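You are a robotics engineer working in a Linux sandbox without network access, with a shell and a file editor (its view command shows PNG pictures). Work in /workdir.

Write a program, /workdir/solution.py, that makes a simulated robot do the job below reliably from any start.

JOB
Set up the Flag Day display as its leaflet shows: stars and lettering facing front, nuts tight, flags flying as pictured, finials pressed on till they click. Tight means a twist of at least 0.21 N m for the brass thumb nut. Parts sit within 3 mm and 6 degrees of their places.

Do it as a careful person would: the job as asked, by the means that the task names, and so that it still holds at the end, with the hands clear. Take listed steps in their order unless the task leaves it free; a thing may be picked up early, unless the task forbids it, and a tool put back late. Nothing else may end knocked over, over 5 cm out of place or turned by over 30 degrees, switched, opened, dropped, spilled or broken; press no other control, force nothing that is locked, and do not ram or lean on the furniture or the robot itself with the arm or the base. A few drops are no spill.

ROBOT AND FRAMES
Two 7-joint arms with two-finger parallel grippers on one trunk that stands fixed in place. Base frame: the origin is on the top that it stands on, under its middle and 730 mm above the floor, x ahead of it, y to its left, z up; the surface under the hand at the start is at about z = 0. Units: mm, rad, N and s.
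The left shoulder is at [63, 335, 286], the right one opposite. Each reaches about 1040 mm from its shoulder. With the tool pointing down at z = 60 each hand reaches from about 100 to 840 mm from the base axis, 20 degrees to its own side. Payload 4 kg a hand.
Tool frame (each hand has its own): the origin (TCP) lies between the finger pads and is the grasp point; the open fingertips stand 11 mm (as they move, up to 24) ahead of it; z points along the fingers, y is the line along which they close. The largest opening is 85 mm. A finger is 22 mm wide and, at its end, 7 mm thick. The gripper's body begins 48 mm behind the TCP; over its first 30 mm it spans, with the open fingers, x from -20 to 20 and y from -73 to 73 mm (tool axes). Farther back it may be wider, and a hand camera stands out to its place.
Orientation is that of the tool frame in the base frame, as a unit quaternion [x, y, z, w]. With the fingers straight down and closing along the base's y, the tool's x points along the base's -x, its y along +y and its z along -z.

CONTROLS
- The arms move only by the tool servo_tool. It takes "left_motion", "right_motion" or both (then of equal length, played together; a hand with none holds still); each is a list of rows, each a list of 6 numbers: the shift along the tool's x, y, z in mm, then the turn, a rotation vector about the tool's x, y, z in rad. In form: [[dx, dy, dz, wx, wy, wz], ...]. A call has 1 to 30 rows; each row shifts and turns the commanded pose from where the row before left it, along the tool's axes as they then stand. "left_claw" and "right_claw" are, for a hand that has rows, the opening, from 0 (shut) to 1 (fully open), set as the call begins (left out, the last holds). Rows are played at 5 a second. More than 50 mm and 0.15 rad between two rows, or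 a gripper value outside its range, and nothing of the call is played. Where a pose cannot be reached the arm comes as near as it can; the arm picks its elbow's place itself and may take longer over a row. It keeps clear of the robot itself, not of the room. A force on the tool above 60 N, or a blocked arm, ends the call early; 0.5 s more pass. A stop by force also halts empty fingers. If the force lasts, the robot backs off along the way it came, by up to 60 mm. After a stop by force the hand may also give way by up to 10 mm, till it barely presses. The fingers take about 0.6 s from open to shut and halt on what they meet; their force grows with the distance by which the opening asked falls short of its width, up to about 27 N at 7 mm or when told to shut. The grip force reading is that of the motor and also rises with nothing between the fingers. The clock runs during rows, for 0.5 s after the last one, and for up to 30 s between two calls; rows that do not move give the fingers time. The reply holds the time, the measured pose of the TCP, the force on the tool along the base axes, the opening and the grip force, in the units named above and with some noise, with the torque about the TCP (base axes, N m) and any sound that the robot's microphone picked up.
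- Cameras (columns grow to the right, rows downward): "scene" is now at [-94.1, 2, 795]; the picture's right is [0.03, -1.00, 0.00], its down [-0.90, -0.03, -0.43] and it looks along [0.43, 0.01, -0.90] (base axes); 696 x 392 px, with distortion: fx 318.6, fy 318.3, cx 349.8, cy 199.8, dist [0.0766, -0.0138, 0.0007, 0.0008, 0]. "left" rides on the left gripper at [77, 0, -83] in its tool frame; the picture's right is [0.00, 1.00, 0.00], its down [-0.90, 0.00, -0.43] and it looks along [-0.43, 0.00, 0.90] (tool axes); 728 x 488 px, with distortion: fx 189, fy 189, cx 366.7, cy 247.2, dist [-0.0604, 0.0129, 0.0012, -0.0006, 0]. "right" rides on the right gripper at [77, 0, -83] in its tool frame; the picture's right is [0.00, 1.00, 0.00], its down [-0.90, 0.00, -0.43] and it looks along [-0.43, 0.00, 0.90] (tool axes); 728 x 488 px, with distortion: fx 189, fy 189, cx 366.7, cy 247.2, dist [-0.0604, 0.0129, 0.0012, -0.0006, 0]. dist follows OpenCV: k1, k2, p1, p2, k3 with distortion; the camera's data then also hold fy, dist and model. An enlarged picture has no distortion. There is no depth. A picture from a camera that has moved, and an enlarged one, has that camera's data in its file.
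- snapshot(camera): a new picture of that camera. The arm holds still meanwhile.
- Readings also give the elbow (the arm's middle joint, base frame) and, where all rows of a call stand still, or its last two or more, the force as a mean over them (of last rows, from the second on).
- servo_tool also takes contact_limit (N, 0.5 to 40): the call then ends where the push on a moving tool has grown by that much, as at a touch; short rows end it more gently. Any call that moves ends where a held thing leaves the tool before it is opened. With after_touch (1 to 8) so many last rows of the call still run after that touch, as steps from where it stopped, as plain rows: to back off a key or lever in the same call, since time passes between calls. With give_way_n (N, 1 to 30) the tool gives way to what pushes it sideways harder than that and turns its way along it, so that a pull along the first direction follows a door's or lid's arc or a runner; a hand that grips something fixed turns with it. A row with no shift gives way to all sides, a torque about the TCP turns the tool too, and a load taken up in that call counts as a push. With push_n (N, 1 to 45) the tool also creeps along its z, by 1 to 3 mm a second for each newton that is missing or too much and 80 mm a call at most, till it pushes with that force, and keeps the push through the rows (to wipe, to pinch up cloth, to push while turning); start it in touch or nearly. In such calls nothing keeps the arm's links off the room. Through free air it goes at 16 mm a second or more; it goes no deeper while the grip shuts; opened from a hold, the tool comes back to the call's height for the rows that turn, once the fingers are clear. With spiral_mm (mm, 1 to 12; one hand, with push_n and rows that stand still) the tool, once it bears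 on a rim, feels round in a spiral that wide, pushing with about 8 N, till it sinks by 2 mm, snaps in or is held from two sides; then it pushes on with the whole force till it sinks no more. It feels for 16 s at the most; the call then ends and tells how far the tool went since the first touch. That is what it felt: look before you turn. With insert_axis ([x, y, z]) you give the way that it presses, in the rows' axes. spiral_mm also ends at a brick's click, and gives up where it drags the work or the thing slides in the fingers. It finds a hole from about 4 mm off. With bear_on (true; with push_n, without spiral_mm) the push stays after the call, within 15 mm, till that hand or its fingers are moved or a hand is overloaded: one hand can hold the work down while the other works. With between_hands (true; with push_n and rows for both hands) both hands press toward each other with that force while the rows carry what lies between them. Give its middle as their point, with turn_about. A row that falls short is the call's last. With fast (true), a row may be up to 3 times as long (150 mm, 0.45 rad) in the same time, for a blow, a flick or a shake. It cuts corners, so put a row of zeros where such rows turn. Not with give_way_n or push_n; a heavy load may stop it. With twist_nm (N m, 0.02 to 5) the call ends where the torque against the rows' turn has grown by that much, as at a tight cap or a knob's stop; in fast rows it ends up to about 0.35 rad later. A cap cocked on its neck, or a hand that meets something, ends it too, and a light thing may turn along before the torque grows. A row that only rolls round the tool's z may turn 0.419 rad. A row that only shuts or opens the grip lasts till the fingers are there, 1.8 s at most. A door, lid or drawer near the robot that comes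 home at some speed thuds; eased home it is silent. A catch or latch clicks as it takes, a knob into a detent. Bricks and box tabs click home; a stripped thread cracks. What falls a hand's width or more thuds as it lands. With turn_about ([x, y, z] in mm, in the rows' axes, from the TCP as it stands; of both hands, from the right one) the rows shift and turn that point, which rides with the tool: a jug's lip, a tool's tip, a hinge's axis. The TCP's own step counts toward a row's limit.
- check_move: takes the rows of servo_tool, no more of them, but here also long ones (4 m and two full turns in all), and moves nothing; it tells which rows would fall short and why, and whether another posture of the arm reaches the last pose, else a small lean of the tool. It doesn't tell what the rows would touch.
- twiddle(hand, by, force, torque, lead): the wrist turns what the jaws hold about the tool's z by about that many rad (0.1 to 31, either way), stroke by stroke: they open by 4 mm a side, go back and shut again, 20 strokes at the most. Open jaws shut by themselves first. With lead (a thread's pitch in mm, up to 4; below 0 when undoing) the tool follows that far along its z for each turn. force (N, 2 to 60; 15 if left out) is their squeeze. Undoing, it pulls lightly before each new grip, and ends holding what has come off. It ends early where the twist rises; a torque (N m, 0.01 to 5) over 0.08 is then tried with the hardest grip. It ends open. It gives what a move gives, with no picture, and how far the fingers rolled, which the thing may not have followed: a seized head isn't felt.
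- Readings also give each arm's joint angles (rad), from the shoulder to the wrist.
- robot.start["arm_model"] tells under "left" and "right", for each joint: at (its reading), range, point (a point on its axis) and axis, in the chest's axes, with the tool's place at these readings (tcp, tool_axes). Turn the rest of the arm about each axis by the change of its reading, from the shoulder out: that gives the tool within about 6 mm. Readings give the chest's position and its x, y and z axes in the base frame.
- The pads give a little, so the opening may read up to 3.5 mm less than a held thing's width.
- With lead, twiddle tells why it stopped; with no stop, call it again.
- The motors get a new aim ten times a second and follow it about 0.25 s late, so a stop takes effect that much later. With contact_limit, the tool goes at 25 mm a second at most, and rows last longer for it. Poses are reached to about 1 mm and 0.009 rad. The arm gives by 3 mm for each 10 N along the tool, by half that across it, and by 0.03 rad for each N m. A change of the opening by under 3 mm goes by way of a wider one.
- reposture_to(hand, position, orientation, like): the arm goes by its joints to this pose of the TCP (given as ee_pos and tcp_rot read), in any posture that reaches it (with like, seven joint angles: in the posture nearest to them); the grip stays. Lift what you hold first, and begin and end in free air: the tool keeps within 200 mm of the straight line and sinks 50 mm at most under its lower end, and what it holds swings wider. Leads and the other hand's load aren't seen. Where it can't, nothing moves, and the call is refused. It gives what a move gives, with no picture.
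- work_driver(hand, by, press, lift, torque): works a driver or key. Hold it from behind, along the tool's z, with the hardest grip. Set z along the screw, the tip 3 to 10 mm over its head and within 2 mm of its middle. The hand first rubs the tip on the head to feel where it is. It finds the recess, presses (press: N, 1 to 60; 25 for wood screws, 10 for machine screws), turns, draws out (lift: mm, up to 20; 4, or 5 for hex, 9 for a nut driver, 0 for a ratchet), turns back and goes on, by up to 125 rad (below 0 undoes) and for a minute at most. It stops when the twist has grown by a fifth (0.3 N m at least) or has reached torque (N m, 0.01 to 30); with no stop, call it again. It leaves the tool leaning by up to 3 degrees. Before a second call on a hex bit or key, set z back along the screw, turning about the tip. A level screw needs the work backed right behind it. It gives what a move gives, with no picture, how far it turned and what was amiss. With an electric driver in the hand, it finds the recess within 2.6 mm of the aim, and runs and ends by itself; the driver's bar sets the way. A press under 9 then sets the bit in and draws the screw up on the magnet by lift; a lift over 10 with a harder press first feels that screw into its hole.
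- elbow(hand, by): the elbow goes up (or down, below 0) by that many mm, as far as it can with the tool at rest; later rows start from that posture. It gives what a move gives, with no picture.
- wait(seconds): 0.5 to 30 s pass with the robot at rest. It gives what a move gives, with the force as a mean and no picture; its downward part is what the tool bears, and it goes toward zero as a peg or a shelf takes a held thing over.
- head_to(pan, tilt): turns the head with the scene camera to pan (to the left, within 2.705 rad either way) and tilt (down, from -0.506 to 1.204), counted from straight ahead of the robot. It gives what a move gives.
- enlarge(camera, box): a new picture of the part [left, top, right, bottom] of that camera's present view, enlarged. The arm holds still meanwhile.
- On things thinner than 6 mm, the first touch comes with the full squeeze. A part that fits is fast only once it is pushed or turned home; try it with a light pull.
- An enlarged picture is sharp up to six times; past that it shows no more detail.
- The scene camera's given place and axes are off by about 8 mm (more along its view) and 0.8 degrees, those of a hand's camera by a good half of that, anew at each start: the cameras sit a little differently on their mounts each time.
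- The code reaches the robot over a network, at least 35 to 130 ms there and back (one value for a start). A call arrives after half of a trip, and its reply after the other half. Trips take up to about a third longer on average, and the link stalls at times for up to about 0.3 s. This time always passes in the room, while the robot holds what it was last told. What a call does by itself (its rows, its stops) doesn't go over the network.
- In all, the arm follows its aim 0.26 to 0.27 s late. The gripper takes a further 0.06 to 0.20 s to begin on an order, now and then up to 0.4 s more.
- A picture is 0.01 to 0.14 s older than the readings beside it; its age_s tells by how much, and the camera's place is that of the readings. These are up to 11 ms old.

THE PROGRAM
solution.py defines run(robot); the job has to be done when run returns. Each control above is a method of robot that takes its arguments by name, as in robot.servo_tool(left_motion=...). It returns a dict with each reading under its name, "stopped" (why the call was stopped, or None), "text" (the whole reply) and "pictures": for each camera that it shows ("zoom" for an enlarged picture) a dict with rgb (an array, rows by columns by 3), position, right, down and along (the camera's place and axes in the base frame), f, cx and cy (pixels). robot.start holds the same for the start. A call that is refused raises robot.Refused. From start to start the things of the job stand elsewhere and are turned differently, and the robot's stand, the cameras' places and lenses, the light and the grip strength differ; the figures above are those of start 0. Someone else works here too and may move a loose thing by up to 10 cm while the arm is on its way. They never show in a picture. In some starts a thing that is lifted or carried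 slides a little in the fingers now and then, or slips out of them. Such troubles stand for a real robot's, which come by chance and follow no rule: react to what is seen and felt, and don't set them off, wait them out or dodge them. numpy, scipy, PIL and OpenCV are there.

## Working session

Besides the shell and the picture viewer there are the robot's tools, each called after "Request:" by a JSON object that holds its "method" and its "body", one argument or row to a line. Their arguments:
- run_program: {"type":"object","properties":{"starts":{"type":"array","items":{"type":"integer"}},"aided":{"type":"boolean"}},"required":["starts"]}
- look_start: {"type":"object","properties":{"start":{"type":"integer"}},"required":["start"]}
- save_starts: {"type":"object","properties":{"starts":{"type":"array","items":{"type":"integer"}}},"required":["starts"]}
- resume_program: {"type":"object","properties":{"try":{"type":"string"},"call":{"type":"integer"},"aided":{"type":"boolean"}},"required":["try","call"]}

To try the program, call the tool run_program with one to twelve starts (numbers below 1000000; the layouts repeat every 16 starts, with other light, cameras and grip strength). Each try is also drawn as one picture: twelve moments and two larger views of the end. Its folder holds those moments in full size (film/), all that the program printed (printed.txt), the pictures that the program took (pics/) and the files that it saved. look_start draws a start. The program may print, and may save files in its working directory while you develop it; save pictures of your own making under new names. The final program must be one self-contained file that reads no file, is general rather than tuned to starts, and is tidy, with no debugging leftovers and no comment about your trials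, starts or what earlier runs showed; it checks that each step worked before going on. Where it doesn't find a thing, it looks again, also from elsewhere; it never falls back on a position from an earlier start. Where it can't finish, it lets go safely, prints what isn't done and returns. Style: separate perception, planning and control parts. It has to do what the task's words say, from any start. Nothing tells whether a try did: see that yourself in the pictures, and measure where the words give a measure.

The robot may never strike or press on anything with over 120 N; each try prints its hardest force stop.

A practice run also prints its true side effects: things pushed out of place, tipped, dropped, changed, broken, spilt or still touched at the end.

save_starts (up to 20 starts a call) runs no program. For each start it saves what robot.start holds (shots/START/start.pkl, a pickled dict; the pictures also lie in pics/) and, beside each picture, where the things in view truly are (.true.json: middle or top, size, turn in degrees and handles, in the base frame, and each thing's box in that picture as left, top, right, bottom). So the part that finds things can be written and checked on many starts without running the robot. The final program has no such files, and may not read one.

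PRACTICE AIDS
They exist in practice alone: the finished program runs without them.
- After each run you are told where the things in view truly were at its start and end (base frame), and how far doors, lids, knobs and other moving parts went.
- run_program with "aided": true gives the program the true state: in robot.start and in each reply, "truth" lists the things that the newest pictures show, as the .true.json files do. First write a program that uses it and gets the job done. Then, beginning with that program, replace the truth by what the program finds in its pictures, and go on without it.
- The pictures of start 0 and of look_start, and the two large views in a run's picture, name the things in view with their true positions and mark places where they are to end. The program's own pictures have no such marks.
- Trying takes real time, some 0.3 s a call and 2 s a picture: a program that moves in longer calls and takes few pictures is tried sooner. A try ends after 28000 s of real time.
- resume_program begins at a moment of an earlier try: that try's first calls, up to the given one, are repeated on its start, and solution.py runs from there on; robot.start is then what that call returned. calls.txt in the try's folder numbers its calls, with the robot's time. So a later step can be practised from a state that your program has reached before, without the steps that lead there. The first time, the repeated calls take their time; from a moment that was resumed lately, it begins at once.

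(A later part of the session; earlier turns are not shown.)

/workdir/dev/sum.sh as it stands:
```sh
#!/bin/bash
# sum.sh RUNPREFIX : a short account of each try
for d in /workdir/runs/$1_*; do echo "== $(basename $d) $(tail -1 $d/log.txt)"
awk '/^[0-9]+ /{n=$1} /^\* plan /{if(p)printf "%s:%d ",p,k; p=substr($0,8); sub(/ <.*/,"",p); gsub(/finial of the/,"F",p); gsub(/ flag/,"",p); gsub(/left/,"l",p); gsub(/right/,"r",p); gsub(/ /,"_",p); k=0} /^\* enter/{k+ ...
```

Request:
{"method": "run_program", "body": {
  "starts": [137,138,139,140,141,142,143,144,145,146,147,148]
}}

```text
start 137: the program ran to its end; ended at 634 s after 225 calls; force stops 0; side effects: none; picture: runs/050_start137/film.png
truly, at the start (base frame, mm): cast iron foot middle [365.0, -32.0, 27.0], turned -91.0 degrees; red plinth middle [257.0, 160.0, 6.0], turned -9.0 degrees; starred arch middle [256.0, 299.0, 32.0], turned -19.0 degrees; red-staffed tin flag middle [207.0, -334.0, 84.0], turned -94.0 degrees; blue-staffed tin flag middle [319.0, -342.0, 91.0], turned -94.0 degrees; white-staffed tin flag middle [431.0, -350.0, 99.0], turned -94.0 degrees; blue-staffed tin flag middle [375.0, -346.0, 91.0], turned -94.0 degrees; red-staffed tin flag middle [263.0, -338.0, 84.0], turned -94.0 degrees; flag day plaque middle [473.0, -25.0, 26.0], turned -85.0 degrees; gilt finial middle [255.0, 75.0, 17.0], turned 143.0 degrees; gilt finial middle [277.0, 21.0, 17.0], turned -149.0 degrees; gilt finial middle [196.0, -1.0, 17.0], turned 173.0 degrees; gilt finial middle [232.0, 3.0, 17.0], turned -144.0 degrees; gilt finial middle [276.0, -165.0, 17.0], turned -118.0 degrees; brass thumb nut middle [427.0, 152.0, 7.0], turned 165.0 degrees; brass thumb nut middle [361.0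, -219.0, 7.0], turned 169.0 degrees
truly, at the end (base frame, mm): cast iron foot middle [365.0, -32.0, 27.0], turned -91.0 degrees; red plinth middle [257.0, 160.0, 6.0], turned -9.0 degrees; starred arch middle [256.0, 299.0, 32.0], turned -19.0 degrees; red-staffed tin flag middle [207.0, -334.0, 84.0], turned -94.0 degrees; blue-staffed tin flag middle [319.0, -342.0, 91.0], turned -94.0 degrees; white-staffed tin flag middle [431.0, -350.0, 99.0], turned -94.0 degrees; blue-staffed tin flag middle [375.0, -346.0, 91.0], turned -94.0 degrees; red-staffed tin flag middle [263.0, -338.0, 84.0], turned -94.0 degrees; flag day plaque middle [473.0, -25.0, 26.0], turned -85.0 degrees; gilt finial middle [255.0, 75.0, 17.0], turned 143.0 degrees; gilt finial middle [277.0, 21.0, 17.0], turned -149.0 degrees; gilt finial middle [196.0, -1.0, 17.0], turned 173.0 degrees; gilt finial middle [232.0, 3.0, 17.0], turned -144.0 degrees; gilt finial middle [276.0, -165.0, 17.0], turned -118.0 degrees; brass thumb nut middle [427.0, 152.0, 7.0], turned 165.0 degrees; brass thumb nut middle [361.0, -219.0, 7.0], turned 169.0 degrees
Stopped, because no part for the plinth is to be found. Not done: plinth, arch, left nut, right nut, plaque, white flag, right blue flag, left blue flag, right red flag, left red flag, finial of the left red flag, finial of the right red flag, finial of the left blue flag, finial of the right blue flag, finial of the white flag.

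start 138: the program ran to its end; ended at 1053 s after 471 calls; force stops 0; side effects: none; picture: runs/050_start138/film.png
truly, at the start (base frame, mm): cast iron foot middle [357.0, -26.0, 27.0], turned -89.0 degrees; red plinth middle [355.0, 161.0, 6.0], turned 1.0 degrees; starred arch middle [292.0, 276.0, 32.0], turned -157.0 degrees; red-staffed tin flag middle [223.0, -342.0, 84.0], turned -88.0 degrees; blue-staffed tin flag middle [335.0, -337.0, 91.0], turned -88.0 degrees; white-staffed tin flag middle [447.0, -333.0, 99.0], turned -88.0 degrees; blue-staffed tin flag middle [391.0, -335.0, 91.0], turned -88.0 degrees; red-staffed tin flag middle [279.0, -340.0, 84.0], turned -88.0 degrees; flag day plaque middle [458.0, -35.0, 26.0], turned -79.0 degrees; gilt finial middle [151.0, -41.0, 17.0], turned -47.0 degrees; gilt finial middle [221.0, 42.0, 17.0], turned 157.0 degrees; gilt finial middle [215.0, -5.0, 17.0], turned 125.0 degrees; gilt finial middle [226.0, -48.0, 17.0], turned -159.0 degrees; gilt finial middle [245.0, -173.0, 17.0], turned 116.0 degrees; brass thumb nut middle [463.0, 63.0, 7.0], turned 180.0 degrees; brass thumb nut middle [450.0, -182.0, 7.0], turned -168.0 degrees
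truly, at the end (base frame, mm): cast iron foot middle [357.0, -26.0, 27.0], turned -89.0 degrees; red plinth middle [369.0, -25.0, 24.0], turned 91.0 degrees; starred arch middle [368.0, -26.0, 62.0], turned -89.0 degrees; red-staffed tin flag middle [352.0, 77.0, 80.0], turned 91.0 degrees; blue-staffed tin flag middle [371.0, -105.0, 122.0], turned -88.0 degrees; white-staffed tin flag middle [385.0, -65.0, 153.0], turned -90.0 degrees; blue-staffed tin flag middle [367.0, 54.0, 122.0], turned 91.0 degrees; red-staffed tin flag middle [355.0, -129.0, 80.0], turned -88.0 degrees; flag day plaque middle [317.0, -26.0, 27.0], turned -89.0 degrees; gilt finial middle [387.0, -31.0, 250.0], turned -63.0 degrees; gilt finial middle [355.0, -162.0, 164.0], turned 107.0 degrees; gilt finial middle [370.0, -107.0, 219.0], turned 64.0 degrees; gilt finial middle [368.0, 56.0, 219.0], turned -47.0 degrees; gilt finial middle [350.0, 110.0, 164.0], turned -172.0 degrees; brass thumb nut middle [370.0, -124.0, 51.0], turned 123.0 degrees; brass thumb nut middle [367.0, 72.0, 51.0], turned -179.0 degrees

start 139: the program ran to its end; ended at 1068 s after 478 calls; force stops 0; side effects: none; picture: runs/050_start139/film.png
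truly, at the start (base frame, mm): cast iron foot middle [317.0, -55.0, 27.0], turned 91.0 degrees; red plinth middle [303.0, 174.0, 6.0], turned -27.0 degrees; starred arch middle [605.0, 203.0, 32.0], turned -154.0 degrees; red-staffed tin flag middle [227.0, -404.0, 84.0], turned -66.0 degrees; blue-staffed tin flag middle [330.0, -359.0, 91.0], turned -66.0 degrees; white-staffed tin flag middle [432.0, -314.0, 99.0], turned -66.0 degrees; blue-staffed tin flag middle [381.0, -336.0, 91.0], turned -66.0 degrees; red-staffed tin flag middle [278.0, -382.0, 84.0], turned -66.0 degrees; flag day plaque middle [469.0, -25.0, 26.0], turned -90.0 degrees; gilt finial middle [188.0, -62.0, 17.0], turned -94.0 degrees; gilt finial middle [202.0, 59.0, 17.0], turned 175.0 degrees; gilt finial middle [224.0, 4.0, 17.0], turned -173.0 degrees; gilt finial middle [230.0, -79.0, 17.0], turned -166.0 degrees; gilt finial middle [248.0, -206.0, 17.0], turned -84.0 degrees; brass thumb nut middle [416.0, 32.0, 7.0], turned 178.0 degrees; brass thumb nut middle [473.0, -137.0, 7.0], turned -162.0 degrees
truly, at the end (base frame, mm): cast iron foot middle [317.0, -55.0, 27.0], turned 91.0 degrees; red plinth middle [305.0, -55.0, 24.0], turned -89.0 degrees; starred arch middle [305.0, -55.0, 62.0], turned 91.0 degrees; red-staffed tin flag middle [322.0, -158.0, 80.0], turned -89.0 degrees; blue-staffed tin flag middle [302.0, 24.0, 122.0], turned 94.0 degrees; white-staffed tin flag middle [289.0, -16.0, 153.0], turned 91.0 degrees; blue-staffed tin flag middle [306.0, -134.0, 122.0], turned -89.0 degrees; red-staffed tin flag middle [316.0, 48.0, 80.0], turned 93.0 degrees; flag day plaque middle [357.0, -54.0, 27.0], turned 91.0 degrees; gilt finial middle [289.0, -50.0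, 250.0], turned -78.0 degrees; gilt finial middle [323.0, -190.0, 164.0], turned 83.0 degrees; gilt finial middle [304.0, 27.0, 219.0], turned -49.0 degrees; gilt finial middle [304.0, -136.0, 219.0], turned 122.0 degrees; gilt finial middle [316.0, 81.0, 164.0], turned 30.0 degrees; brass thumb nut middle [303.0, 42.0, 51.0], turned 149.0 degrees; brass thumb nut middle [307.0, -154.0, 51.0], turned 155.0 degrees

start 140: the program ran to its end; ended at 1078 s after 506 calls; force stops 0; side effects: none; picture: runs/050_start140/film.png
truly, at the start (base frame, mm): cast iron foot middle [366.0, -32.0, 27.0], turned -86.0 degrees; red plinth middle [327.0, 166.0, 6.0], turned -171.0 degrees; starred arch middle [292.0, 258.0, 32.0], turned 0.0 degrees; red-staffed tin flag middle [182.0, -255.0, 84.0], turned -90.0 degrees; blue-staffed tin flag middle [294.0, -256.0, 91.0], turned -90.0 degrees; white-staffed tin flag middle [406.0, -257.0, 99.0], turned -90.0 degrees; blue-staffed tin flag middle [350.0, -257.0, 91.0], turned -90.0 degrees; red-staffed tin flag middle [238.0, -255.0, 84.0], turned -90.0 degrees; flag day plaque middle [471.0, -44.0, 26.0], turned -82.0 degrees; gilt finial middle [145.0, -48.0, 17.0], turned -53.0 degrees; gilt finial middle [250.0, 87.0, 17.0], turned -148.0 degrees; gilt finial middle [244.0, 40.0, 17.0], turned -30.0 degrees; gilt finial middle [196.0, -2.0, 17.0], turned -165.0 degrees; gilt finial middle [219.0, -137.0, 17.0], turned 153.0 degrees; brass thumb nut middle [482.0, 71.0, 7.0], turned -171.0 degrees; brass thumb nut middle [486.0, -146.0, 7.0], turned -175.0 degrees
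truly, at the end (base frame, mm): cast iron foot middle [366.0, -32.0, 27.0], turned -86.0 degrees; red plinth middle [377.0, -32.0, 24.0], turned -86.0 degrees; starred arch middle [378.0, -32.0, 62.0], turned -86.0 degrees; red-staffed tin flag middle [372.0, -135.0, 80.0], turned -86.0 degrees; blue-staffed tin flag middle [372.0, 47.0, 122.0], turned 96.0 degrees; white-staffed tin flag middle [396.0, -70.0, 153.0], turned -86.0 degrees; blue-staffed tin flag middle [384.0, -111.0, 122.0], turned -86.0 degrees; red-staffed tin flag middle [355.0, 70.0, 80.0], turned 95.0 degrees; flag day plaque middle [325.0, -35.0, 27.0], turned -86.0 degrees; gilt finial middle [394.0, -36.0, 250.0], turned -34.0 degrees; gilt finial middle [353.0, 102.0, 164.0], turned -84.0 degrees; gilt finial middle [375.0, 50.0, 219.0], turned 19.0 degrees; gilt finial middle [385.0, -113.0, 219.0], turned 59.0 degrees; gilt finial middle [376.0, -168.0, 164.0], turned 119.0 degrees; brass thumb nut middle [385.0, -129.0, 51.0], turned 129.0 degrees; brass thumb nut middle [370.0, 66.0, 51.0], turned 159.0 degrees

start 141: the program ran to its end; ended at 1152 s after 499 calls; force stops 0; side effects: none; picture: runs/050_start141/film.png
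truly, at the start (base frame, mm): cast iron foot middle [344.0, -234.0, 27.0], turned -100.0 degrees; red plinth middle [264.0, -21.0, 6.0], turned 3.0 degrees; starred arch middle [228.0, 77.0, 32.0], turned 170.0 degrees; red-staffed tin flag middle [200.0, -496.0, 84.0], turned -120.0 degrees; blue-staffed tin flag middle [297.0, -553.0, 91.0], turned -120.0 degrees; white-staffed tin flag middle [393.0, -610.0, 99.0], turned -120.0 degrees; blue-staffed tin flag middle [345.0, -581.0, 91.0], turned -120.0 degrees; red-staffed tin flag middle [248.0, -524.0, 84.0], turned -120.0 degrees; flag day plaque middle [484.0, -242.0, 26.0], turned -101.0 degrees; gilt finial middle [170.0, -231.0, 17.0], turned 147.0 degrees; gilt finial middle [191.0, -189.0, 17.0], turned 96.0 degrees; gilt finial middle [218.0, -241.0, 17.0], turned -159.0 degrees; gilt finial middle [226.0, -284.0, 17.0], turned -140.0 degrees; gilt finial middle [195.0, -373.0, 17.0], turned 147.0 degrees; brass thumb nut middle [472.0, -116.0, 7.0], turned 161.0 degrees; brass thumb nut middle [493.0, -341.0, 7.0], turned -152.0 degrees
truly, at the end (base frame, mm): cast iron foot middle [344.0, -234.0, 27.0], turned -100.0 degrees; red plinth middle [357.0, -236.0, 24.0], turned 80.0 degrees; starred arch middle [357.0, -235.0, 62.0], turned -100.0 degrees; red-staffed tin flag middle [360.0, -132.0, 80.0], turned 80.0 degrees; blue-staffed tin flag middle [371.0, -157.0, 122.0], turned 82.0 degrees; white-staffed tin flag middle [365.0, -277.0, 153.0], turned -100.0 degrees; blue-staffed tin flag middle [342.0, -314.0, 122.0], turned -102.0 degrees; red-staffed tin flag middle [322.0, -334.0, 80.0], turned -100.0 degrees; flag day plaque middle [305.0, -226.0, 27.0], turned -100.0 degrees; gilt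 finial middle [344.0, -316.0, 219.0], turned 107.0 degrees; gilt finial middle [315.0, -366.0, 164.0], turned 32.0 degrees; gilt finial middle [367.0, -99.0, 164.0], turned -52.0 degrees; gilt finial middle [375.0, -156.0, 219.0], turned -85.0 degrees; gilt finial middle [372.0, -243.0, 250.0], turned -89.0 degrees; brass thumb nut middle [373.0, -139.0, 51.0], turned 110.0 degrees; brass thumb nut middle [338.0, -332.0, 51.0], turned 179.0 degrees

start 142: the program ran to its end; ended at 1148 s after 515 calls; force stops 0; side effects: none; picture: runs/050_start142/film.png
truly, at the start (base frame, mm): cast iron foot middle [289.0, -72.0, 27.0], turned -91.0 degrees; red plinth middle [276.0, 137.0, 6.0], turned -7.0 degrees; starred arch middle [216.0, 245.0, 32.0], turned 7.0 degrees; red-staffed tin flag middle [204.0, -345.0, 84.0], turned -110.0 degrees; blue-staffed tin flag middle [309.0, -384.0, 91.0], turned -110.0 degrees; white-staffed tin flag middle [414.0, -423.0, 99.0], turned -110.0 degrees; blue-staffed tin flag middle [361.0, -403.0, 91.0], turned -110.0 degrees; red-staffed tin flag middle [256.0, -365.0, 84.0], turned -110.0 degrees; flag day plaque middle [423.0, -96.0, 26.0], turned -81.0 degrees; gilt finial middle [108.0, -24.0, 17.0], turned -176.0 degrees; gilt finial middle [187.0, 4.0, 17.0], turned 180.0 degrees; gilt finial middle [169.0, -57.0, 17.0], turned -28.0 degrees; gilt finial middle [193.0, -132.0, 17.0], turned -160.0 degrees; gilt finial middle [191.0, -243.0, 17.0], turned -167.0 degrees; brass thumb nut middle [430.0, 47.0, 7.0], turned 172.0 degrees; brass thumb nut middle [344.0, -238.0, 7.0], turned -166.0 degrees
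truly, at the end (base frame, mm): cast iron foot middle [289.0, -72.0, 27.0], turned -91.0 degrees; red plinth middle [301.0, -71.0, 24.0], turned 89.0 degrees; starred arch middle [300.0, -72.0, 62.0], turned -90.0 degrees; red-staffed tin flag middle [287.0, -174.0, 80.0], turned -88.0 degrees; blue-staffed tin flag middle [302.0, -151.0, 122.0], turned -91.0 degrees; white-staffed tin flag middle [317.0, -111.0, 153.0], turned -90.0 degrees; blue-staffed tin flag middle [302.0, 8.0, 122.0], turned 90.0 degrees; red-staffed tin flag middle [284.0, 31.0, 80.0], turned 92.0 degrees; flag day plaque middle [249.0, -72.0, 27.0], turned -91.0 degrees; gilt finial middle [287.0, -207.0, 164.0], turned 15.0 degrees; gilt finial middle [284.0, 64.0, 164.0], turned -111.0 degrees; gilt finial middle [304.0, 10.0, 219.0], turned 30.0 degrees; gilt finial middle [319.0, -77.0, 250.0], turned -148.0 degrees; gilt finial middle [304.0, -153.0, 219.0], turned 33.0 degrees; brass thumb nut middle [302.0, 26.0, 51.0], turned 146.0 degrees; brass thumb nut middle [300.0, -170.0, 51.0], turned 147.0 degrees

start 143: the program ran to its end; ended at 1380 s after 570 calls; force stops 0; side effects: none; picture: runs/050_start143/film.png
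truly, at the start (base frame, mm): cast iron foot middle [298.0, -33.0, 27.0], turned -88.0 degrees; red plinth middle [272.0, 214.0, 6.0], turned 15.0 degrees; starred arch middle [237.0, 375.0, 32.0], turned -158.0 degrees; red-staffed tin flag middle [235.0, -332.0, 84.0], turned -69.0 degrees; blue-staffed tin flag middle [340.0, -293.0, 91.0], turned -69.0 degrees; white-staffed tin flag middle [445.0, -253.0, 99.0], turned -69.0 degrees; blue-staffed tin flag middle [392.0, -273.0, 91.0], turned -69.0 degrees; red-staffed tin flag middle [288.0, -312.0, 84.0], turned -69.0 degrees; flag day plaque middle [418.0, 18.0, 26.0], turned -96.0 degrees; gilt finial middle [235.0, 123.0, 17.0], turned -173.0 degrees; gilt finial middle [150.0, 107.0, 17.0], turned -165.0 degrees; gilt finial middle [147.0, -41.0, 17.0], turned -178.0 degrees; gilt finial middle [210.0, -15.0, 17.0], turned -112.0 degrees; gilt finial middle [138.0, 16.0, 17.0], turned 105.0 degrees; brass thumb nut middle [429.0, 138.0, 7.0], turned -168.0 degrees; brass thumb nut middle [428.0, -86.0, 7.0], turned -177.0 degrees
truly, at the end (base frame, mm): cast iron foot middle [299.0, -32.0, 27.0], turned -88.0 degrees; red plinth middle [310.0, -33.0, 24.0], turned 92.0 degrees; starred arch middle [311.0, -32.0, 62.0], turned -88.0 degrees; red-staffed tin flag middle [296.0, 70.0, 81.0], turned 89.0 degrees; blue-staffed tin flag middle [329.0, -109.0, 123.0], turned -66.0 degrees; white-staffed tin flag middle [334.0, -71.0, 153.0], turned -81.0 degrees; blue-staffed tin flag middle [320.0, 47.0, 122.0], turned 77.0 degrees; red-staffed tin flag middle [289.0, -357.0, 13.0], turned -111.0 degrees; flag day plaque middle [258.0, -33.0, 27.0], turned -88.0 degrees; gilt finial middle [235.0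, 123.0, 17.0], turned -173.0 degrees; gilt finial middle [150.0, 107.0, 17.0], turned -165.0 degrees; gilt finial middle [147.0, -41.0, 17.0], turned -178.0 degrees; gilt finial middle [210.0, -15.0, 17.0], turned -112.0 degrees; gilt finial middle [138.0, 16.0, 17.0], turned 105.0 degrees; brass thumb nut middle [308.0, 66.0, 51.0], turned 88.0 degrees; brass thumb nut middle [313.0, -130.0, 51.0], turned -121.0 degrees
Stopped, because no part for the right red flag is to be found. Not done: right red flag, finial of the left red flag, finial of the right red flag, finial of the left blue flag, finial of the right blue flag, finial of the white flag.

start 144: the program ran to its end; ended at 1068 s after 493 calls; force stops 0; side effects: none; picture: runs/050_start144/film.png
truly, at the start (base frame, mm): cast iron foot middle [348.0, -68.0, 27.0], turned -102.0 degrees; red plinth middle [265.0, 151.0, 6.0], turned -8.0 degrees; starred arch middle [235.0, 265.0, 32.0], turned 169.0 degrees; red-staffed tin flag middle [224.0, -399.0, 84.0], turned -66.0 degrees; blue-staffed tin flag middle [326.0, -353.0, 91.0], turned -66.0 degrees; white-staffed tin flag middle [428.0, -307.0, 99.0], turned -66.0 degrees; blue-staffed tin flag middle [377.0, -330.0, 91.0], turned -66.0 degrees; red-staffed tin flag middle [275.0, -376.0, 84.0], turned -66.0 degrees; flag day plaque middle [482.0, -39.0, 26.0], turned -79.0 degrees; gilt finial middle [220.0, 73.0, 17.0], turned -150.0 degrees; gilt finial middle [184.0, -49.0, 17.0], turned 157.0 degrees; gilt finial middle [206.0, 6.0, 17.0], turned 161.0 degrees; gilt finial middle [202.0, -91.0, 17.0], turned 179.0 degrees; gilt finial middle [230.0, -45.0, 17.0], turned -150.0 degrees; brass thumb nut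 middle [490.0, 75.0, 7.0], turned -176.0 degrees; brass thumb nut middle [487.0, -169.0, 7.0], turned -169.0 degrees
truly, at the end (base frame, mm): cast iron foot middle [347.0, -68.0, 27.0], turned -103.0 degrees; red plinth middle [358.0, -71.0, 24.0], turned -103.0 degrees; starred arch middle [359.0, -72.0, 62.0], turned -103.0 degrees; red-staffed tin flag middle [368.0, 32.0, 80.0], turned 79.0 degrees; blue-staffed tin flag middle [378.0, 6.0, 122.0], turned 78.0 degrees; white-staffed tin flag middle [367.0, -114.0, 153.0], turned -101.0 degrees; blue-staffed tin flag middle [344.0, -150.0, 122.0], turned -101.0 degrees; red-staffed tin flag middle [321.0, -169.0, 80.0], turned -104.0 degrees; flag day plaque middle [308.0, -59.0, 27.0], turned -103.0 degrees; gilt finial middle [344.0, -152.0, 219.0], turned 79.0 degrees; gilt finial middle [376.0, 64.0, 164.0], turned -134.0 degrees; gilt finial middle [381.0, 7.0, 219.0], turned -153.0 degrees; gilt finial middle [314.0, -201.0, 164.0], turned 8.0 degrees; gilt finial middle [374.0, -80.0, 250.0], turned -146.0 degrees; brass thumb nut middle [337.0, -167.0, 51.0], turned -27.0 degrees; brass thumb nut middle [380.0, 25.0, 51.0], turned 143.0 degrees

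start 145: the program ran to its end; ended at 1031 s after 467 calls; force stops 0; side effects: none; picture: runs/050_start145/film.png
truly, at the start (base frame, mm): cast iron foot middle [364.0, -44.0, 27.0], turned -87.0 degrees; red plinth middle [283.0, 315.0, 6.0], turned 9.0 degrees; starred arch middle [253.0, 184.0, 32.0], turned -15.0 degrees; red-staffed tin flag middle [274.0, -316.0, 84.0], turned -82.0 degrees; blue-staffed tin flag middle [385.0, -301.0, 91.0], turned -82.0 degrees; white-staffed tin flag middle [496.0, -286.0, 99.0], turned -82.0 degrees; blue-staffed tin flag middle [440.0, -293.0, 91.0], turned -82.0 degrees; red-staffed tin flag middle [329.0, -308.0, 84.0], turned -82.0 degrees; flag day plaque middle [515.0, -45.0, 26.0], turned -95.0 degrees; gilt finial middle [268.0, 32.0, 17.0], turned 163.0 degrees; gilt finial middle [265.0, -27.0, 17.0], turned 166.0 degrees; gilt finial middle [179.0, -69.0, 17.0], turned -30.0 degrees; gilt finial middle [251.0, -107.0, 17.0], turned 21.0 degrees; gilt finial middle [201.0, -107.0, 17.0], turned 152.0 degrees; brass thumb nut middle [414.0, 132.0, 7.0], turned -163.0 degrees; brass thumb nut middle [469.0, -142.0, 7.0], turned 163.0 degrees
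truly, at the end (base frame, mm): cast iron foot middle [364.0, -44.0, 27.0], turned -87.0 degrees; red plinth middle [376.0, -44.0, 24.0], turned 93.0 degrees; starred arch middle [377.0, -43.0, 62.0], turned -87.0 degrees; red-staffed tin flag middle [357.0, 59.0, 80.0], turned 92.0 degrees; blue-staffed tin flag middle [381.0, -122.0, 122.0], turned -87.0 degrees; white-staffed tin flag middle [395.0, -81.0, 153.0], turned -87.0 degrees; blue-staffed tin flag middle [374.0, 36.0, 122.0], turned 94.0 degrees; red-staffed tin flag middle [369.0, -146.0, 80.0], turned -86.0 degrees; flag day plaque middle [325.0, -46.0, 27.0], turned -87.0 degrees; gilt finial middle [372.0, -179.0, 164.0], turned 49.0 degrees; gilt finial middle [377.0, 39.0, 219.0], turned -132.0 degrees; gilt finial middle [356.0, 92.0, 164.0], turned 69.0 degrees; gilt finial middle [393.0, -47.0, 250.0], turned 24.0 degrees; gilt finial middle [381.0, -124.0, 219.0], turned 32.0 degrees; brass thumb nut middle [381.0, -142.0, 51.0], turned 163.0 degrees; brass thumb nut middle [371.0, 54.0, 51.0], turned 161.0 degrees

start 146: the program ran to its end; ended at 1059 s after 306 calls; force stops 0; side effects: none; picture: runs/050_start146/film.png
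truly, at the start (base frame, mm): cast iron foot middle [348.0, -67.0, 27.0], turned -87.0 degrees; red plinth middle [360.0, 150.0, 6.0], turned 0.0 degrees; starred arch middle [273.0, 284.0, 32.0], turned -32.0 degrees; red-staffed tin flag middle [215.0, -335.0, 84.0], turned -89.0 degrees; blue-staffed tin flag middle [327.0, -333.0, 91.0], turned -89.0 degrees; white-staffed tin flag middle [439.0, -332.0, 99.0], turned -89.0 degrees; blue-staffed tin flag middle [383.0, -333.0, 91.0], turned -89.0 degrees; red-staffed tin flag middle [271.0, -334.0, 84.0], turned -89.0 degrees; flag day plaque middle [471.0, -27.0, 26.0], turned -98.0 degrees; gilt finial middle [189.0, 16.0, 17.0], turned 155.0 degrees; gilt finial middle [195.0, -51.0, 17.0], turned -175.0 degrees; gilt finial middle [251.0, 39.0, 17.0], turned -58.0 degrees; gilt finial middle [251.0, -36.0, 17.0], turned 178.0 degrees; gilt finial middle [220.0, -162.0, 17.0], turned 153.0 degrees; brass thumb nut middle [485.0, 84.0, 7.0], turned -160.0 degrees; brass thumb nut middle [478.0, -146.0, 7.0], turned 154.0 degrees
truly, at the end (base frame, mm): cast iron foot middle [348.0, -67.0, 27.0], turned -87.0 degrees; red plinth middle [360.0, -67.0, 24.0], turned 92.0 degrees; starred arch middle [359.0, -68.0, 62.0], turned -87.0 degrees; red-staffed tin flag middle [215.0, -335.0, 84.0], turned -89.0 degrees; blue-staffed tin flag middle [327.0, -333.0, 91.0], turned -89.0 degrees; white-staffed tin flag middle [439.0, -332.0, 99.0], turned -89.0 degrees; blue-staffed tin flag middle [383.0, -333.0, 91.0], turned -89.0 degrees; red-staffed tin flag middle [271.0, -334.0, 84.0], turned -89.0 degrees; flag day plaque middle [471.0, -24.0, 32.0], turned -98.0 degrees; gilt finial middle [189.0, 16.0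, 17.0], turned 155.0 degrees; gilt finial middle [195.0, -51.0, 17.0], turned -175.0 degrees; gilt finial middle [251.0, 39.0, 17.0], turned -58.0 degrees; gilt finial middle [251.0, -36.0, 17.0], turned 178.0 degrees; gilt finial middle [220.0, -162.0, 17.0], turned 153.0 degrees; brass thumb nut middle [355.0, 31.0, 51.0], turned 157.0 degrees; brass thumb nut middle [364.0, -165.0, 51.0], turned 127.0 degrees
Stopped, because the part for the plaque cannot be got at. Not done: plaque, white flag, right blue flag, left blue flag, right red flag, left red flag, finial of the left red flag, finial of the right red flag, finial of the left blue flag, finial of the right blue flag, finial of the white flag.

start 147: the program ran to its end; ended at 1113 s after 485 calls; force stops 0; side effects: none; picture: runs/050_start147/film.png
truly, at the start (base frame, mm): cast iron foot middle [225.0, 39.0, 27.0], turned -93.0 degrees; red plinth middle [255.0, 252.0, 6.0], turned 1.0 degrees; starred arch middle [288.0, 327.0, 32.0], turned -1.0 degrees; red-staffed tin flag middle [141.0, -184.0, 84.0], turned -106.0 degrees; blue-staffed tin flag middle [249.0, -215.0, 91.0], turned -106.0 degrees; white-staffed tin flag middle [357.0, -245.0, 99.0], turned -106.0 degrees; blue-staffed tin flag middle [303.0, -230.0, 91.0], turned -106.0 degrees; red-staffed tin flag middle [195.0, -199.0, 84.0], turned -106.0 degrees; flag day plaque middle [330.0, 82.0, 26.0], turned -90.0 degrees; gilt finial middle [107.0, 164.0, 17.0], turned 87.0 degrees; gilt finial middle [91.0, 47.0, 17.0], turned 167.0 degrees; gilt finial middle [104.0, 120.0, 17.0], turned 145.0 degrees; gilt finial middle [129.0, 50.0, 17.0], turned 173.0 degrees; gilt finial middle [132.0, 7.0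, 17.0], turned -167.0 degrees; brass thumb nut middle [377.0, 181.0, 7.0], turned 148.0 degrees; brass thumb nut middle [389.0, 82.0, 7.0], turned -172.0 degrees
truly, at the end (base frame, mm): cast iron foot middle [225.0, 39.0, 27.0], turned -93.0 degrees; red plinth middle [237.0, 37.0, 24.0], turned 87.0 degrees; starred arch middle [237.0, 39.0, 62.0], turned -93.0 degrees; red-staffed tin flag middle [229.0, 142.0, 80.0], turned 86.0 degrees; blue-staffed tin flag middle [241.0, 118.0, 122.0], turned 89.0 degrees; white-staffed tin flag middle [250.0, -1.0, 153.0], turned -94.0 degrees; blue-staffed tin flag middle [233.0, -41.0, 122.0], turned -93.0 degrees; red-staffed tin flag middle [218.0, -63.0, 80.0], turned -92.0 degrees; flag day plaque middle [185.0, 41.0, 27.0], turned -93.0 degrees; gilt finial middle [218.0, -96.0, 164.0], turned -99.0 degrees; gilt finial middle [244.0, 120.0, 219.0], turned 31.0 degrees; gilt finial middle [233.0, 175.0, 164.0], turned -166.0 degrees; gilt finial middle [253.0, 33.0, 250.0], turned 138.0 degrees; gilt finial middle [233.0, -43.0, 219.0], turned -36.0 degrees; brass thumb nut middle [242.0, 136.0, 51.0], turned 90.0 degrees; brass thumb nut middle [231.0, -60.0, 51.0], turned 149.0 degrees

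start 148: the program ran to its end; ended at 1116 s after 520 calls; force stops 0; side effects: none; picture: runs/050_start148/film.png
truly, at the start (base frame, mm): cast iron foot middle [346.0, -57.0, 27.0], turned 81.0 degrees; red plinth middle [414.0, 185.0, 6.0], turned -3.0 degrees; starred arch middle [367.0, 286.0, 32.0], turned 8.0 degrees; red-staffed tin flag middle [257.0, -318.0, 84.0], turned -87.0 degrees; blue-staffed tin flag middle [368.0, -312.0, 91.0], turned -87.0 degrees; white-staffed tin flag middle [480.0, -305.0, 99.0], turned -87.0 degrees; blue-staffed tin flag middle [424.0, -308.0, 91.0], turned -87.0 degrees; red-staffed tin flag middle [313.0, -314.0, 84.0], turned -87.0 degrees; flag day plaque middle [477.0, -24.0, 26.0], turned -96.0 degrees; gilt finial middle [332.0, 124.0, 17.0], turned 178.0 degrees; gilt finial middle [199.0, -106.0, 17.0], turned 165.0 degrees; gilt finial middle [214.0, 40.0, 17.0], turned -157.0 degrees; gilt finial middle [238.0, -102.0, 17.0], turned -171.0 degrees; gilt finial middle [209.0, -166.0, 17.0], turned -148.0 degrees; brass thumb nut middle [471.0, 71.0, 7.0], turned -165.0 degrees; brass thumb nut middle [491.0, -123.0, 7.0], turned 154.0 degrees
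truly, at the end (base frame, mm): cast iron foot middle [345.0, -57.0, 27.0], turned 81.0 degrees; red plinth middle [333.0, -55.0, 24.0], turned 81.0 degrees; starred arch middle [333.0, -55.0, 62.0], turned 81.0 degrees; red-staffed tin flag middle [332.0, -159.0, 80.0], turned -98.0 degrees; blue-staffed tin flag middle [345.0, 23.0, 122.0], turned 82.0 degrees; white-staffed tin flag middle [323.0, -14.0, 153.0], turned 83.0 degrees; blue-staffed tin flag middle [321.0, -134.0, 122.0], turned -98.0 degrees; red-staffed tin flag middle [365.0, 44.0, 80.0], turned 82.0 degrees; flag day plaque middle [385.0, -63.0, 27.0], turned 81.0 degrees; gilt finial middle [318.0, -136.0, 219.0], turned 79.0 degrees; gilt finial middle [326.0, -192.0, 164.0], turned 119.0 degrees; gilt finial middle [318.0, -48.0, 250.0], turned -165.0 degrees; gilt finial middle [372.0, 76.0, 164.0], turned -49.0 degrees; gilt finial middle [346.0, 25.0, 219.0], turned -80.0 degrees; brass thumb nut middle [349.0, 42.0, 51.0], turned 149.0 degrees; brass thumb nut middle [318.0, -152.0, 51.0], turned 89.0 degrees
```

```bash
cd /workdir; dev/sum.sh 050
```

```text
== 050_start137 END real 572 s

 !53[plinth_r_0.37] * SETBACK the fingers met something on their way to the part for the plinth plinth_r_0.37:0 
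 !132[plinth_r_0.37] * SETBACK the part for the plinth is not where it was 
 !223[plinth_r_0.37] * STOPPED no part for the plinth is to be found plinth_r_0.37:0
== 050_start138 END real 1237 s
plinth_r_0.37:1 
 !61[arch_r_0.05] * SETBACK the part for the arch is not where it was arch_r_0.05:0 arch_r_0.06:1 l_nut_r_0.08:1 r_nut_r_0.11:4 plaque_r_1.05:1 white_r_0.07:1 l_blue_r_0.15:1 r_blue_l_0.63:1 l_red_l_0.42:1 r_red_r_1.22:1 F_r_red_r_0.13:1 F_l_blue_r_0.12:1 F_r_blue_r_0.07:1 F_white_r_0.08:1 
 !410[F_l_red_l_0.40] REFUSED t0.00 t-0.00 t-4.50 t1.50 t4.00 t-0.50 t0.50 t-1.00 t1.50 t-0.50 F_l_red_l_0.40:1
== 050_start139 END real 1207 s
plinth_r_0.35:1 arch_r_0.15:1 l_nut_r_0.17:1 r_nut_r_0.09:1 plaque_r_1.05:1 white_r_0.13:1 r_blue_r_0.30:1 l_blue_r_0.12:1 l_red_r_0.37:1 
 !316[r_red_l_1.08] REFUSED r_red_l_1.08:1 F_r_red_l_0.10:1 F_l_blue_l_0.17:1 F_r_blue_l_0.09:1 F_white_l_0.02:1 t-0.50 t-4.00 t-3.00 t1.50 t2.50 t-0.50 t1.01 t0.00 t1.50 t-1.00 F_l_red_r_0.34:1
== 050_start140 END real 1243 s
plinth_r_0.50:1 arch_r_0.09:1 l_nut_r_0.09:1 r_nut_r_0.10:1 plaque_r_1.05:1 white_r_0.07:1 
 !261[l_blue_r_0.12] * SETBACK the right arm was stopped: stopped in row 5 (right hand): the held thing left the tool; the commande l_blue_r_0.12:0 l_blue_r_0.14:1 r_blue_l_0.62:1 r_red_l_0.67:1 l_red_l_0.42:1 F_l_red_l_0.18:1 F_l_blue_l_0.07:1 F_r_blue_l_0.19:1 F_white_l_0.04:1 t1.00 t-0.50 t-4.50 t3.00 t2.00 t1.00 t-0.50 t0.01 t-0.00 t1.00 F_r_red_r_0.53:1
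== 050_start141 END real 1312 s
plinth_r_0.40:1 arch_r_0.09:1 l_nut_r_0.07:1 r_nut_r_0.32:1 plaque_r_1.02:1 white_r_0.09:1 r_blue_r_0.53:1 l_blue_r_0.13:1 r_red_r_0.56:1 l_red_r_0.28:1 F_r_red_r_0.49:1 F_r_blue_r_0.52:1 F_l_red_l_0.27:1 F_l_blue_l_0.01:1 
 !406[F_white_l_0.19] REFUSED t-2.00 t-2.50 t-10.50 t3.50 t2.50 t0.00 t0.50 t-0.00 t-0.00 t-0.00 F_white_l_0.19:1
== 050_start142 END real 1380 s
plinth_r_0.35:1 arch_r_0.11:1 l_nut_r_0.09:1 r_nut_l_0.32:1 plaque_l_1.23:1 white_r_0.32:1 l_blue_r_0.17:1 r_blue_l_0.63:1 r_red_l_1.15:1 l_red_l_0.56:1 F_l_red_l_0.22:1 F_r_red_l_0.66:1 F_l_blue_l_0.01:1 
 !420[F_r_blue_l_0.17] * sb: something is in the way of the finial of the right blue flag 
 !428[F_r_blue_l_0.17] REFUSED F_r_blue_l_0.17:3 t1.01 t1.00 t-3.50 t9.49 t5.00 t1.50 t1.00 t-0.50 t-0.50 t0.50 F_white_l_0.02:1
== 050_start143 END real 1887 s
plinth_r_0.36:1 arch_l_0.62:1 l_nut_l_0.07:2 
 !155[r_nut_l_0.10] 155 servo  5r[1.0 -0.29 -99.45] l t354 p[429.0 -84.8 139.5] F[0.2 -1.4 -0.1] w0.2 g31  heard=thud 
 !156[r_nut_l_0.10] * sb: the left arm did not get across: stopped (left hand): the held thing left the tool; t 
 !156[r_nut_l_0.10] * SETBACK the left arm did not get across: stopped (left hand): the held thing left the tool; the commanded po r_nut_l_0.10:0 r_nut_l_1.73:0 
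 !194[r_nut_l_1.37] REFUSED r_nut_l_1.37:0 r_nut_r_0.50:1 plaque_r_1.05:1 white_r_0.07:1 l_blue_r_0.17:1 r_blue_l_0.60:1 
 !395[r_red_l_1.16] * sb: the right red flag does not go in 
 !437[r_red_l_1.16] REFUSED 
 !483[r_red_l_1.16] * sb: the right red flag does not come home 
 !520[r_red_l_1.16] * SETBACK the right red flag cannot be seated r_red_l_1.16:52 
 !533[r_red_l_1.16] * SETBACK the part for the right red flag is not where it was r_red_l_1.16:0 
 !566[l_red_l_0.72] * STOPPED no part for the right red flag is to be found l_red_l_0.72:1
== 050_start144 END real 1232 s
plinth_r_0.36:1 arch_r_0.06:1 l_nut_r_0.08:2 r_nut_r_0.12:1 plaque_r_1.06:1 white_r_0.08:1 
 !280[r_blue_r_0.65] REFUSED r_blue_r_0.65:1 l_blue_r_0.25:1 r_red_r_1.27:1 l_red_l_0.65:1 F_l_red_l_0.03:1 F_l_blue_l_0.07:1 F_r_blue_l_0.13:1 F_white_l_0.03:1 t0.50 t-1.00 t-5.51 t1.00 t1.50 t0.50 t-1.00 t-1.51 t1.00 t1.50 F_r_red_l_0.66:1
== 050_start145 END real 1211 s
plinth_r_0.36:1 arch_r_0.08:1 l_nut_r_0.08:1 r_nut_r_0.10:1 plaque_r_1.05:1 white_r_0.08:1 l_blue_r_0.13:1 r_blue_l_0.62:1 r_red_l_0.71:1 l_red_l_0.30:1 F_l_red_l_0.08:1 F_l_blue_l_0.00:1 F_r_blue_l_0.22:1 F_white_l_0.02:1 t-0.49 t-5.00 t-12.99 t3.00 t1.50 t-0.99 t1.00 t-1.50 t1.00 t1.00 F_r_red_r_0.44:1
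== 050_start146 END real 1328 s
plinth_r_0.37:1 arch_r_0.07:1 l_nut_r_0.11:1 r_nut_r_0.07:1 
 !192[plaque_r_1.04] * sb: the right arm was stopped: stopped in row 1 (right hand): the held thing left the too 
 !192[plaque_r_1.04] * SETBACK the right arm was stopped: stopped in row 1 (right hand): the held thing left the tool; the commande 
 !202[plaque_r_1.04] * SETBACK the part for the plaque cannot be got at 
 !304[plaque_r_1.04] * STOPPED the part for the plaque cannot be got at plaque_r_1.04:0
== 050_start147 END real 1318 s
plinth_r_0.65:1 arch_r_0.10:1 l_nut_r_0.08:1 r_nut_r_0.11:1 plaque_r_1.13:1 white_r_0.04:1 r_blue_r_0.50:1 l_blue_r_0.23:1 r_red_l_1.12:1 
 !304[l_red_l_0.76] REFUSED l_red_l_0.76:1 F_l_red_l_0.55:1 F_r_blue_l_0.99:1 F_r_red_r_1.08:1 F_l_blue_r_0.53:1 t-2.00 t-0.00 t-6.50 t5.00 t4.00 t-1.50 t0.50 t-0.50 t0.50 t-1.00 F_white_r_0.08:1
== 050_start148 END real 1333 s
plinth_r_0.36:1 arch_r_0.05:1 l_nut_r_0.14:1 r_nut_r_0.11:1 plaque_r_1.07:1 white_r_0.12:1 l_blue_r_0.10:1 
 !273[r_blue_l_0.59] REFUSED r_blue_l_0.59:1 r_red_l_0.26:1 l_red_r_0.67:1 F_l_blue_r_0.08:1 F_white_r_0.03:1 F_r_blue_l_0.26:1 F_r_red_l_0.10:1 
 !466[F_l_red_r_0.43] * sb: the finial of the left red flag does not go onto the staff t3.00 t0.00 t-5.50 t0.50 t1.50 t-1.02 t0.50 t-0.01 t-0.00 t1.50 F_l_red_r_0.43:4
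```

```bash
cd /workdir; cat dev/ev.sh; W=190 dev/ev.sh 050_start137 30 140 | head -70
```

```text
#!/bin/bash
# ev.sh RUN FROM TO [pattern] : events between two call numbers
awk -v a=$2 -v b=$3 '/^[0-9]+ /{n=$1} n>=a && n<=b && (/^\* |truth|heard|REFUSED/) {print n, $0}' /workdir/runs/$1/log.txt | grep -E "${4:-.}" | grep -v "^[0-9]* \* examined @" | sed -E 's/ sd \[[^]]*\]//; s/ +/ /g; s/ mr \[[^]]*\]//; s/([0-9]{2}\.[0-9])[0-9]/\1/g' | cut -c1-${W:-170}
31 * seen plinth <254.2 171.3 0.00 | 0.00 0.00 171.0> fit[sup 0.90/0.81 n 105 v [0.23 1.46 0. ]]
31 * seen nut <358.8 -207.9 0.00 | 0.00 0.00 32.1> fit[sup 0.95/0.80 n 19 v [-0.41 0.14 0. ]]
31 * seen finial <252.2 85.9 0.00 | 0.00 0.00 0.00> fit[sup 0.90/0.67 n 27 v [-0.33 0.74 0. ]]
31 * seen finial <274.0 32.3 0.00 | 0.00 0.00 0.00> fit[sup 0.92/0.67 n 33 v [-0. 0.56 0. ]]
31 * seen finial <229.1 15.0 0.00 | 0.00 0.00 0.00> fit[sup 0.93/0.80 n 37 v [-0.32 0.38 0. ]]
31 * seen plaque <470.4 -13.6 5.00 | 0.00 0.00 94.8> fit[sup 1.00/1.00 n 80 v [-0.12 0.77 0. ]]
31 * seen plaque <521.4 -12.2 5.00 | 0.00 0.00 94.9> fit[sup 0.74/0.25 n 28 v [-1.25 0.41 0. ]]
31 * seen plaque <463.4 -358.7 5.00 | 0.00 0.00 119.1> fit[sup 0.93/0.87 n 27 v [-1.86 2.29 0. ]]
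33 * seen plinth <254.2 172.4 0.00 | 0.00 0.00 171.1> fit[sup 0.95/0.88 n 97 v [-1.8 0.5 0. ]]
33 * seen arch <253.7 310.9 0.00 | 0.00 0.00 160.5> fit[sup 0.99/0.93 n 120 v [-2.94 0.11 0. ]]
33 * seen nut <425.8 162.5 0.00 | 0.00 0.00 14.4> fit[sup 1.00/1.00 n 20 v [ 0.84 -1.6 0. ]]
33 * seen plaque <470.3 -12.4 5.00 | 0.00 0.00 94.9> fit[sup 1.00/1.00 n 38 v [-0.19 -0.01 0. ]]
37 * rack <424.0 -305.5 0.00 | 0.00 0.00 -94.0> [0, 1, 2, 3, 4]
37 * edge -518.7 -402.7
39 * seen plinth <254.2 172.2 0.00 | 0.00 0.00 171.0> fit[sup 0.98/0.94 n 137 v [-0.35 -0.37 0. ]]
39 * seen nut <424.9 163.5 0.00 | 0.00 0.00 -0.22> fit[sup 0.83/0.64 n 25 v [0.15 0.27 0. ]]
39 * seen nut <358.4 -207.7 0.00 | 0.00 0.00 18.5> fit[sup 0.85/0.60 n 17 v [-0.8 -0.46 0. ]]
39 * seen finial <252.0 86.0 0.00 | 0.00 0.00 0.00> fit[sup 0.97/0.91 n 39 v [-0.97 0.28 0. ]]
39 * seen plaque <470.1 -13.5 5.00 | 0.00 0.00 95.0> fit[sup 1.00/1.00 n 56 v [-0.18 0.53 0. ]]
41 * seen plinth <253.9 171.9 0.00 | 0.00 0.00 171.0> fit[sup 1.00/1.00 n 135 v [ 1.8 -0.86 0. ]]
41 * seen arch <253.5 310.4 0.00 | 0.00 0.00 160.5> fit[sup 1.00/1.00 n 113 v [-1.67 -0.47 0. ]]
41 * seen nut <425.0 163.4 0.00 | 0.00 0.00 27.1> fit[sup 0.93/0.91 n 27 v [ 0.85 -0.24 0. ]]
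41 * seen finial <192.7 10.1 0.00 | 0.00 0.00 0.00> fit[sup 1.00/1.00 n 29 v [-0.63 -0.95 0. ]]
41 * seen plaque <469.9 -13.5 5.00 | 0.00 0.00 94.9> fit[sup 0.95/0.75 n 21 v [ 0.77 -0.99 0. ]]
43 * seen nut <359.2 -208.1 0.00 | 0.00 0.00 13.7> fit[sup 1.00/1.00 n 20 v [-0.52 -0.19 0. ]]
43 * seen finial <252.3 85.8 0.00 | 0.00 0.00 0.00> fit[sup 0.90/0.75 n 26 v [-0.42 0.18 0. ]]
43 * seen finial <274.2 32.1 0.00 | 0.00 0.00 0.00> fit[sup 0.93/0.91 n 27 v [0.08 0.59 0. ]]
43 * seen finial <229.6 14.7 0.00 | 0.00 0.00 0.00> fit[sup 0.86/0.60 n 30 v [-0.09 0.58 0. ]]
43 * seen finial <193.3 10.0 0.00 | 0.00 0.00 0.00> fit[sup 0.97/0.92 n 38 v [-0.83 0.4 0. ]]
43 * seen plaque <470.2 -13.5 5.00 | 0.00 0.00 94.9> fit[sup 1.00/1.00 n 32 v [-0.43 0.56 0. ]]
45 * seen plinth <253.9 172.1 0.00 | 0.00 0.00 170.9> fit[sup 0.93/0.67 n 96 v [-5.74 -1.33 0. ]]
45 * seen arch <253.7 310.9 0.00 | 0.00 0.00 160.5> fit[sup 0.85/0.56 n 111 v [-2.43 1.06 0. ]]
45 * seen nut <424.3 163.8 0.00 | 0.00 0.00 21.9> fit[sup 1.00/1.00 n 20 v [-0.86 0.27 0. ]]
45 * seen finial <252.4 86.5 0.00 | 0.00 0.00 0.00> fit[sup 0.90/0.60 n 26 v [-0.76 -0.42 0. ]]
45 * seen plaque <470.3 -12.9 5.00 | 0.00 0.00 94.8> fit[sup 0.97/1.00 n 38 v [0.31 0.64 0. ]]
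47 * seen plinth <260.0 171.9 0.00 | 0.00 0.00 171.0> fit[sup 0.57/0.15 n 62 v [-6.86 -0.35 0. ]]
47 * seen nut <430.2 164.3 0.00 | 0.00 0.00 -4.87> fit[sup 0.86/0.80 n 24 v [-0.52 0.64 0. ]]
47 * seen nut <364.1 -207.8 0.00 | 0.00 0.00 4.04> fit[sup 0.80/0.67 n 16 v [-0.58 0.26 0. ]]
47 * seen finial <280.5 32.3 0.00 | 0.00 0.00 0.00> fit[sup 0.97/0.89 n 28 v [0.41 0.37 0. ]]
47 * seen plaque <476.2 -13.1 5.00 | 0.00 0.00 94.8> fit[sup 1.00/1.00 n 56 v [-0.15 1.91 0. ]]
49 * seen arch <249.4 308.4 0.00 | 0.00 0.00 160.4> fit[sup 0.78/0.38 n 120 v [ 0.97 -0.39 0. ]]
49 * foot <373.0 -23.5 0.00 | 0.00 0.00 -91.2> 0.00
49 * leaflet <515.0 -8.00 0.00 | 0.00 0.00 -84.0> 0.00
49 * leaflet <530.0 696.0 0.00 | 0.00 0.00 -90.0> 0.00
49 * finial <274.0 32.3 0.00 | 0.00 0.00 0.00> 30
49 * finial <229.1 15.0 0.00 | 0.00 0.00 0.00> 34
49 * plaque <470.4 -13.6 5.00 | 0.00 0.00 -85.1> 80
49 * arch <253.7 310.9 0.00 | 0.00 0.00 -19.4> 119
49 * white flag <424.2 -302.0 10.0 | 0.00 2.00 -94.0> 0.00
49 * blue flag <368.3 -298.1 10.0 | 0.00 2.00 -94.0> 0.00
49 * blue flag <312.5 -294.2 10.0 | 0.00 2.00 -94.0> 0.00
49 * red flag <256.6 -290.3 10.0 | 0.00 2.00 -94.0> 0.00
49 * red flag <200.7 -286.3 10.0 | 0.00 2.00 -94.0> 0.00
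49 * finial <252.0 86.0 0.00 | 0.00 0.00 0.00> 38
49 * plinth <253.9 171.9 0.00 | 0.00 0.00 171.0> 135
49 * nut <425.0 163.4 0.00 | 0.00 0.00 27.1> 25
49 * nut <359.2 -208.1 0.00 | 0.00 0.00 13.7> 20
49 * finial <193.3 10.0 0.00 | 0.00 0.00 0.00> 37
49 * plan plinth right 0.37 <-0.00 0.00 21.2 | 180.0 0.00 180.0> <385.0 -23.7 17.8 | 0.00 0.00 -91.2>
52 * pick plinth <253.9 171.9 0.00 | 0.00 0.00 171.0> fit[sup 0.75/0.00 n 156 v [-1.79 -2.65 0. ]] @o001
53 * SETBACK the fingers met something on their way to the part for the plinth
58 * seen plinth <253.6 150.0 0.00 | 0.00 0.00 171.0> fit[sup 1.00/1.00 n 127 v [ 0.01 -0.1 0. ]]
62 * examined plinth <250.2 169.2 0.00 | 0.00 0.00 171.1> fit[sup 0.46/0.27 n 240 v [ 0.01 -0. 0. ]] @o002
64 * seen plinth <264.8 168.5 0.00 | 0.00 0.00 171.0> fit[sup 0.99/0.99 n 165 v [-1.7 0.36 0. ]]
68 * examined plinth <250.0 169.7 0.00 | 0.00 0.00 171.1> fit[sup 0.43/0.04 n 219 v [ 0. -0. 0.]] @o004
70 * seen plinth <259.4 149.5 0.00 | 0.00 0.00 171.0> fit[sup 1.00/1.00 n 112 v [-0.91 1. 0. ]]
74 * examined plinth <250.2 169.3 0.00 | 0.00 0.00 171.1> fit[sup 0.44/0.08 n 227 v [0.02 0. 0. ]] @o006
76 * seen plinth <263.8 152.9 0.00 | 0.00 0.00 171.0> fit[sup 0.99/0.94 n 148 v [-3.33 -0.05 0. ]]
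80 * examined plinth <250.4 169.6 0.00 | 0.00 0.00 171.1> fit[sup 0.45/0.10 n 234 v [ 0.01 -0. 0. ]] @o008
86 * seen plinth <253.9 148.7 0.00 | 0.00 0.00 171.0> fit[sup 0.99/0.97 n 78 v [ 0.2 -1.79 0. ]]
```

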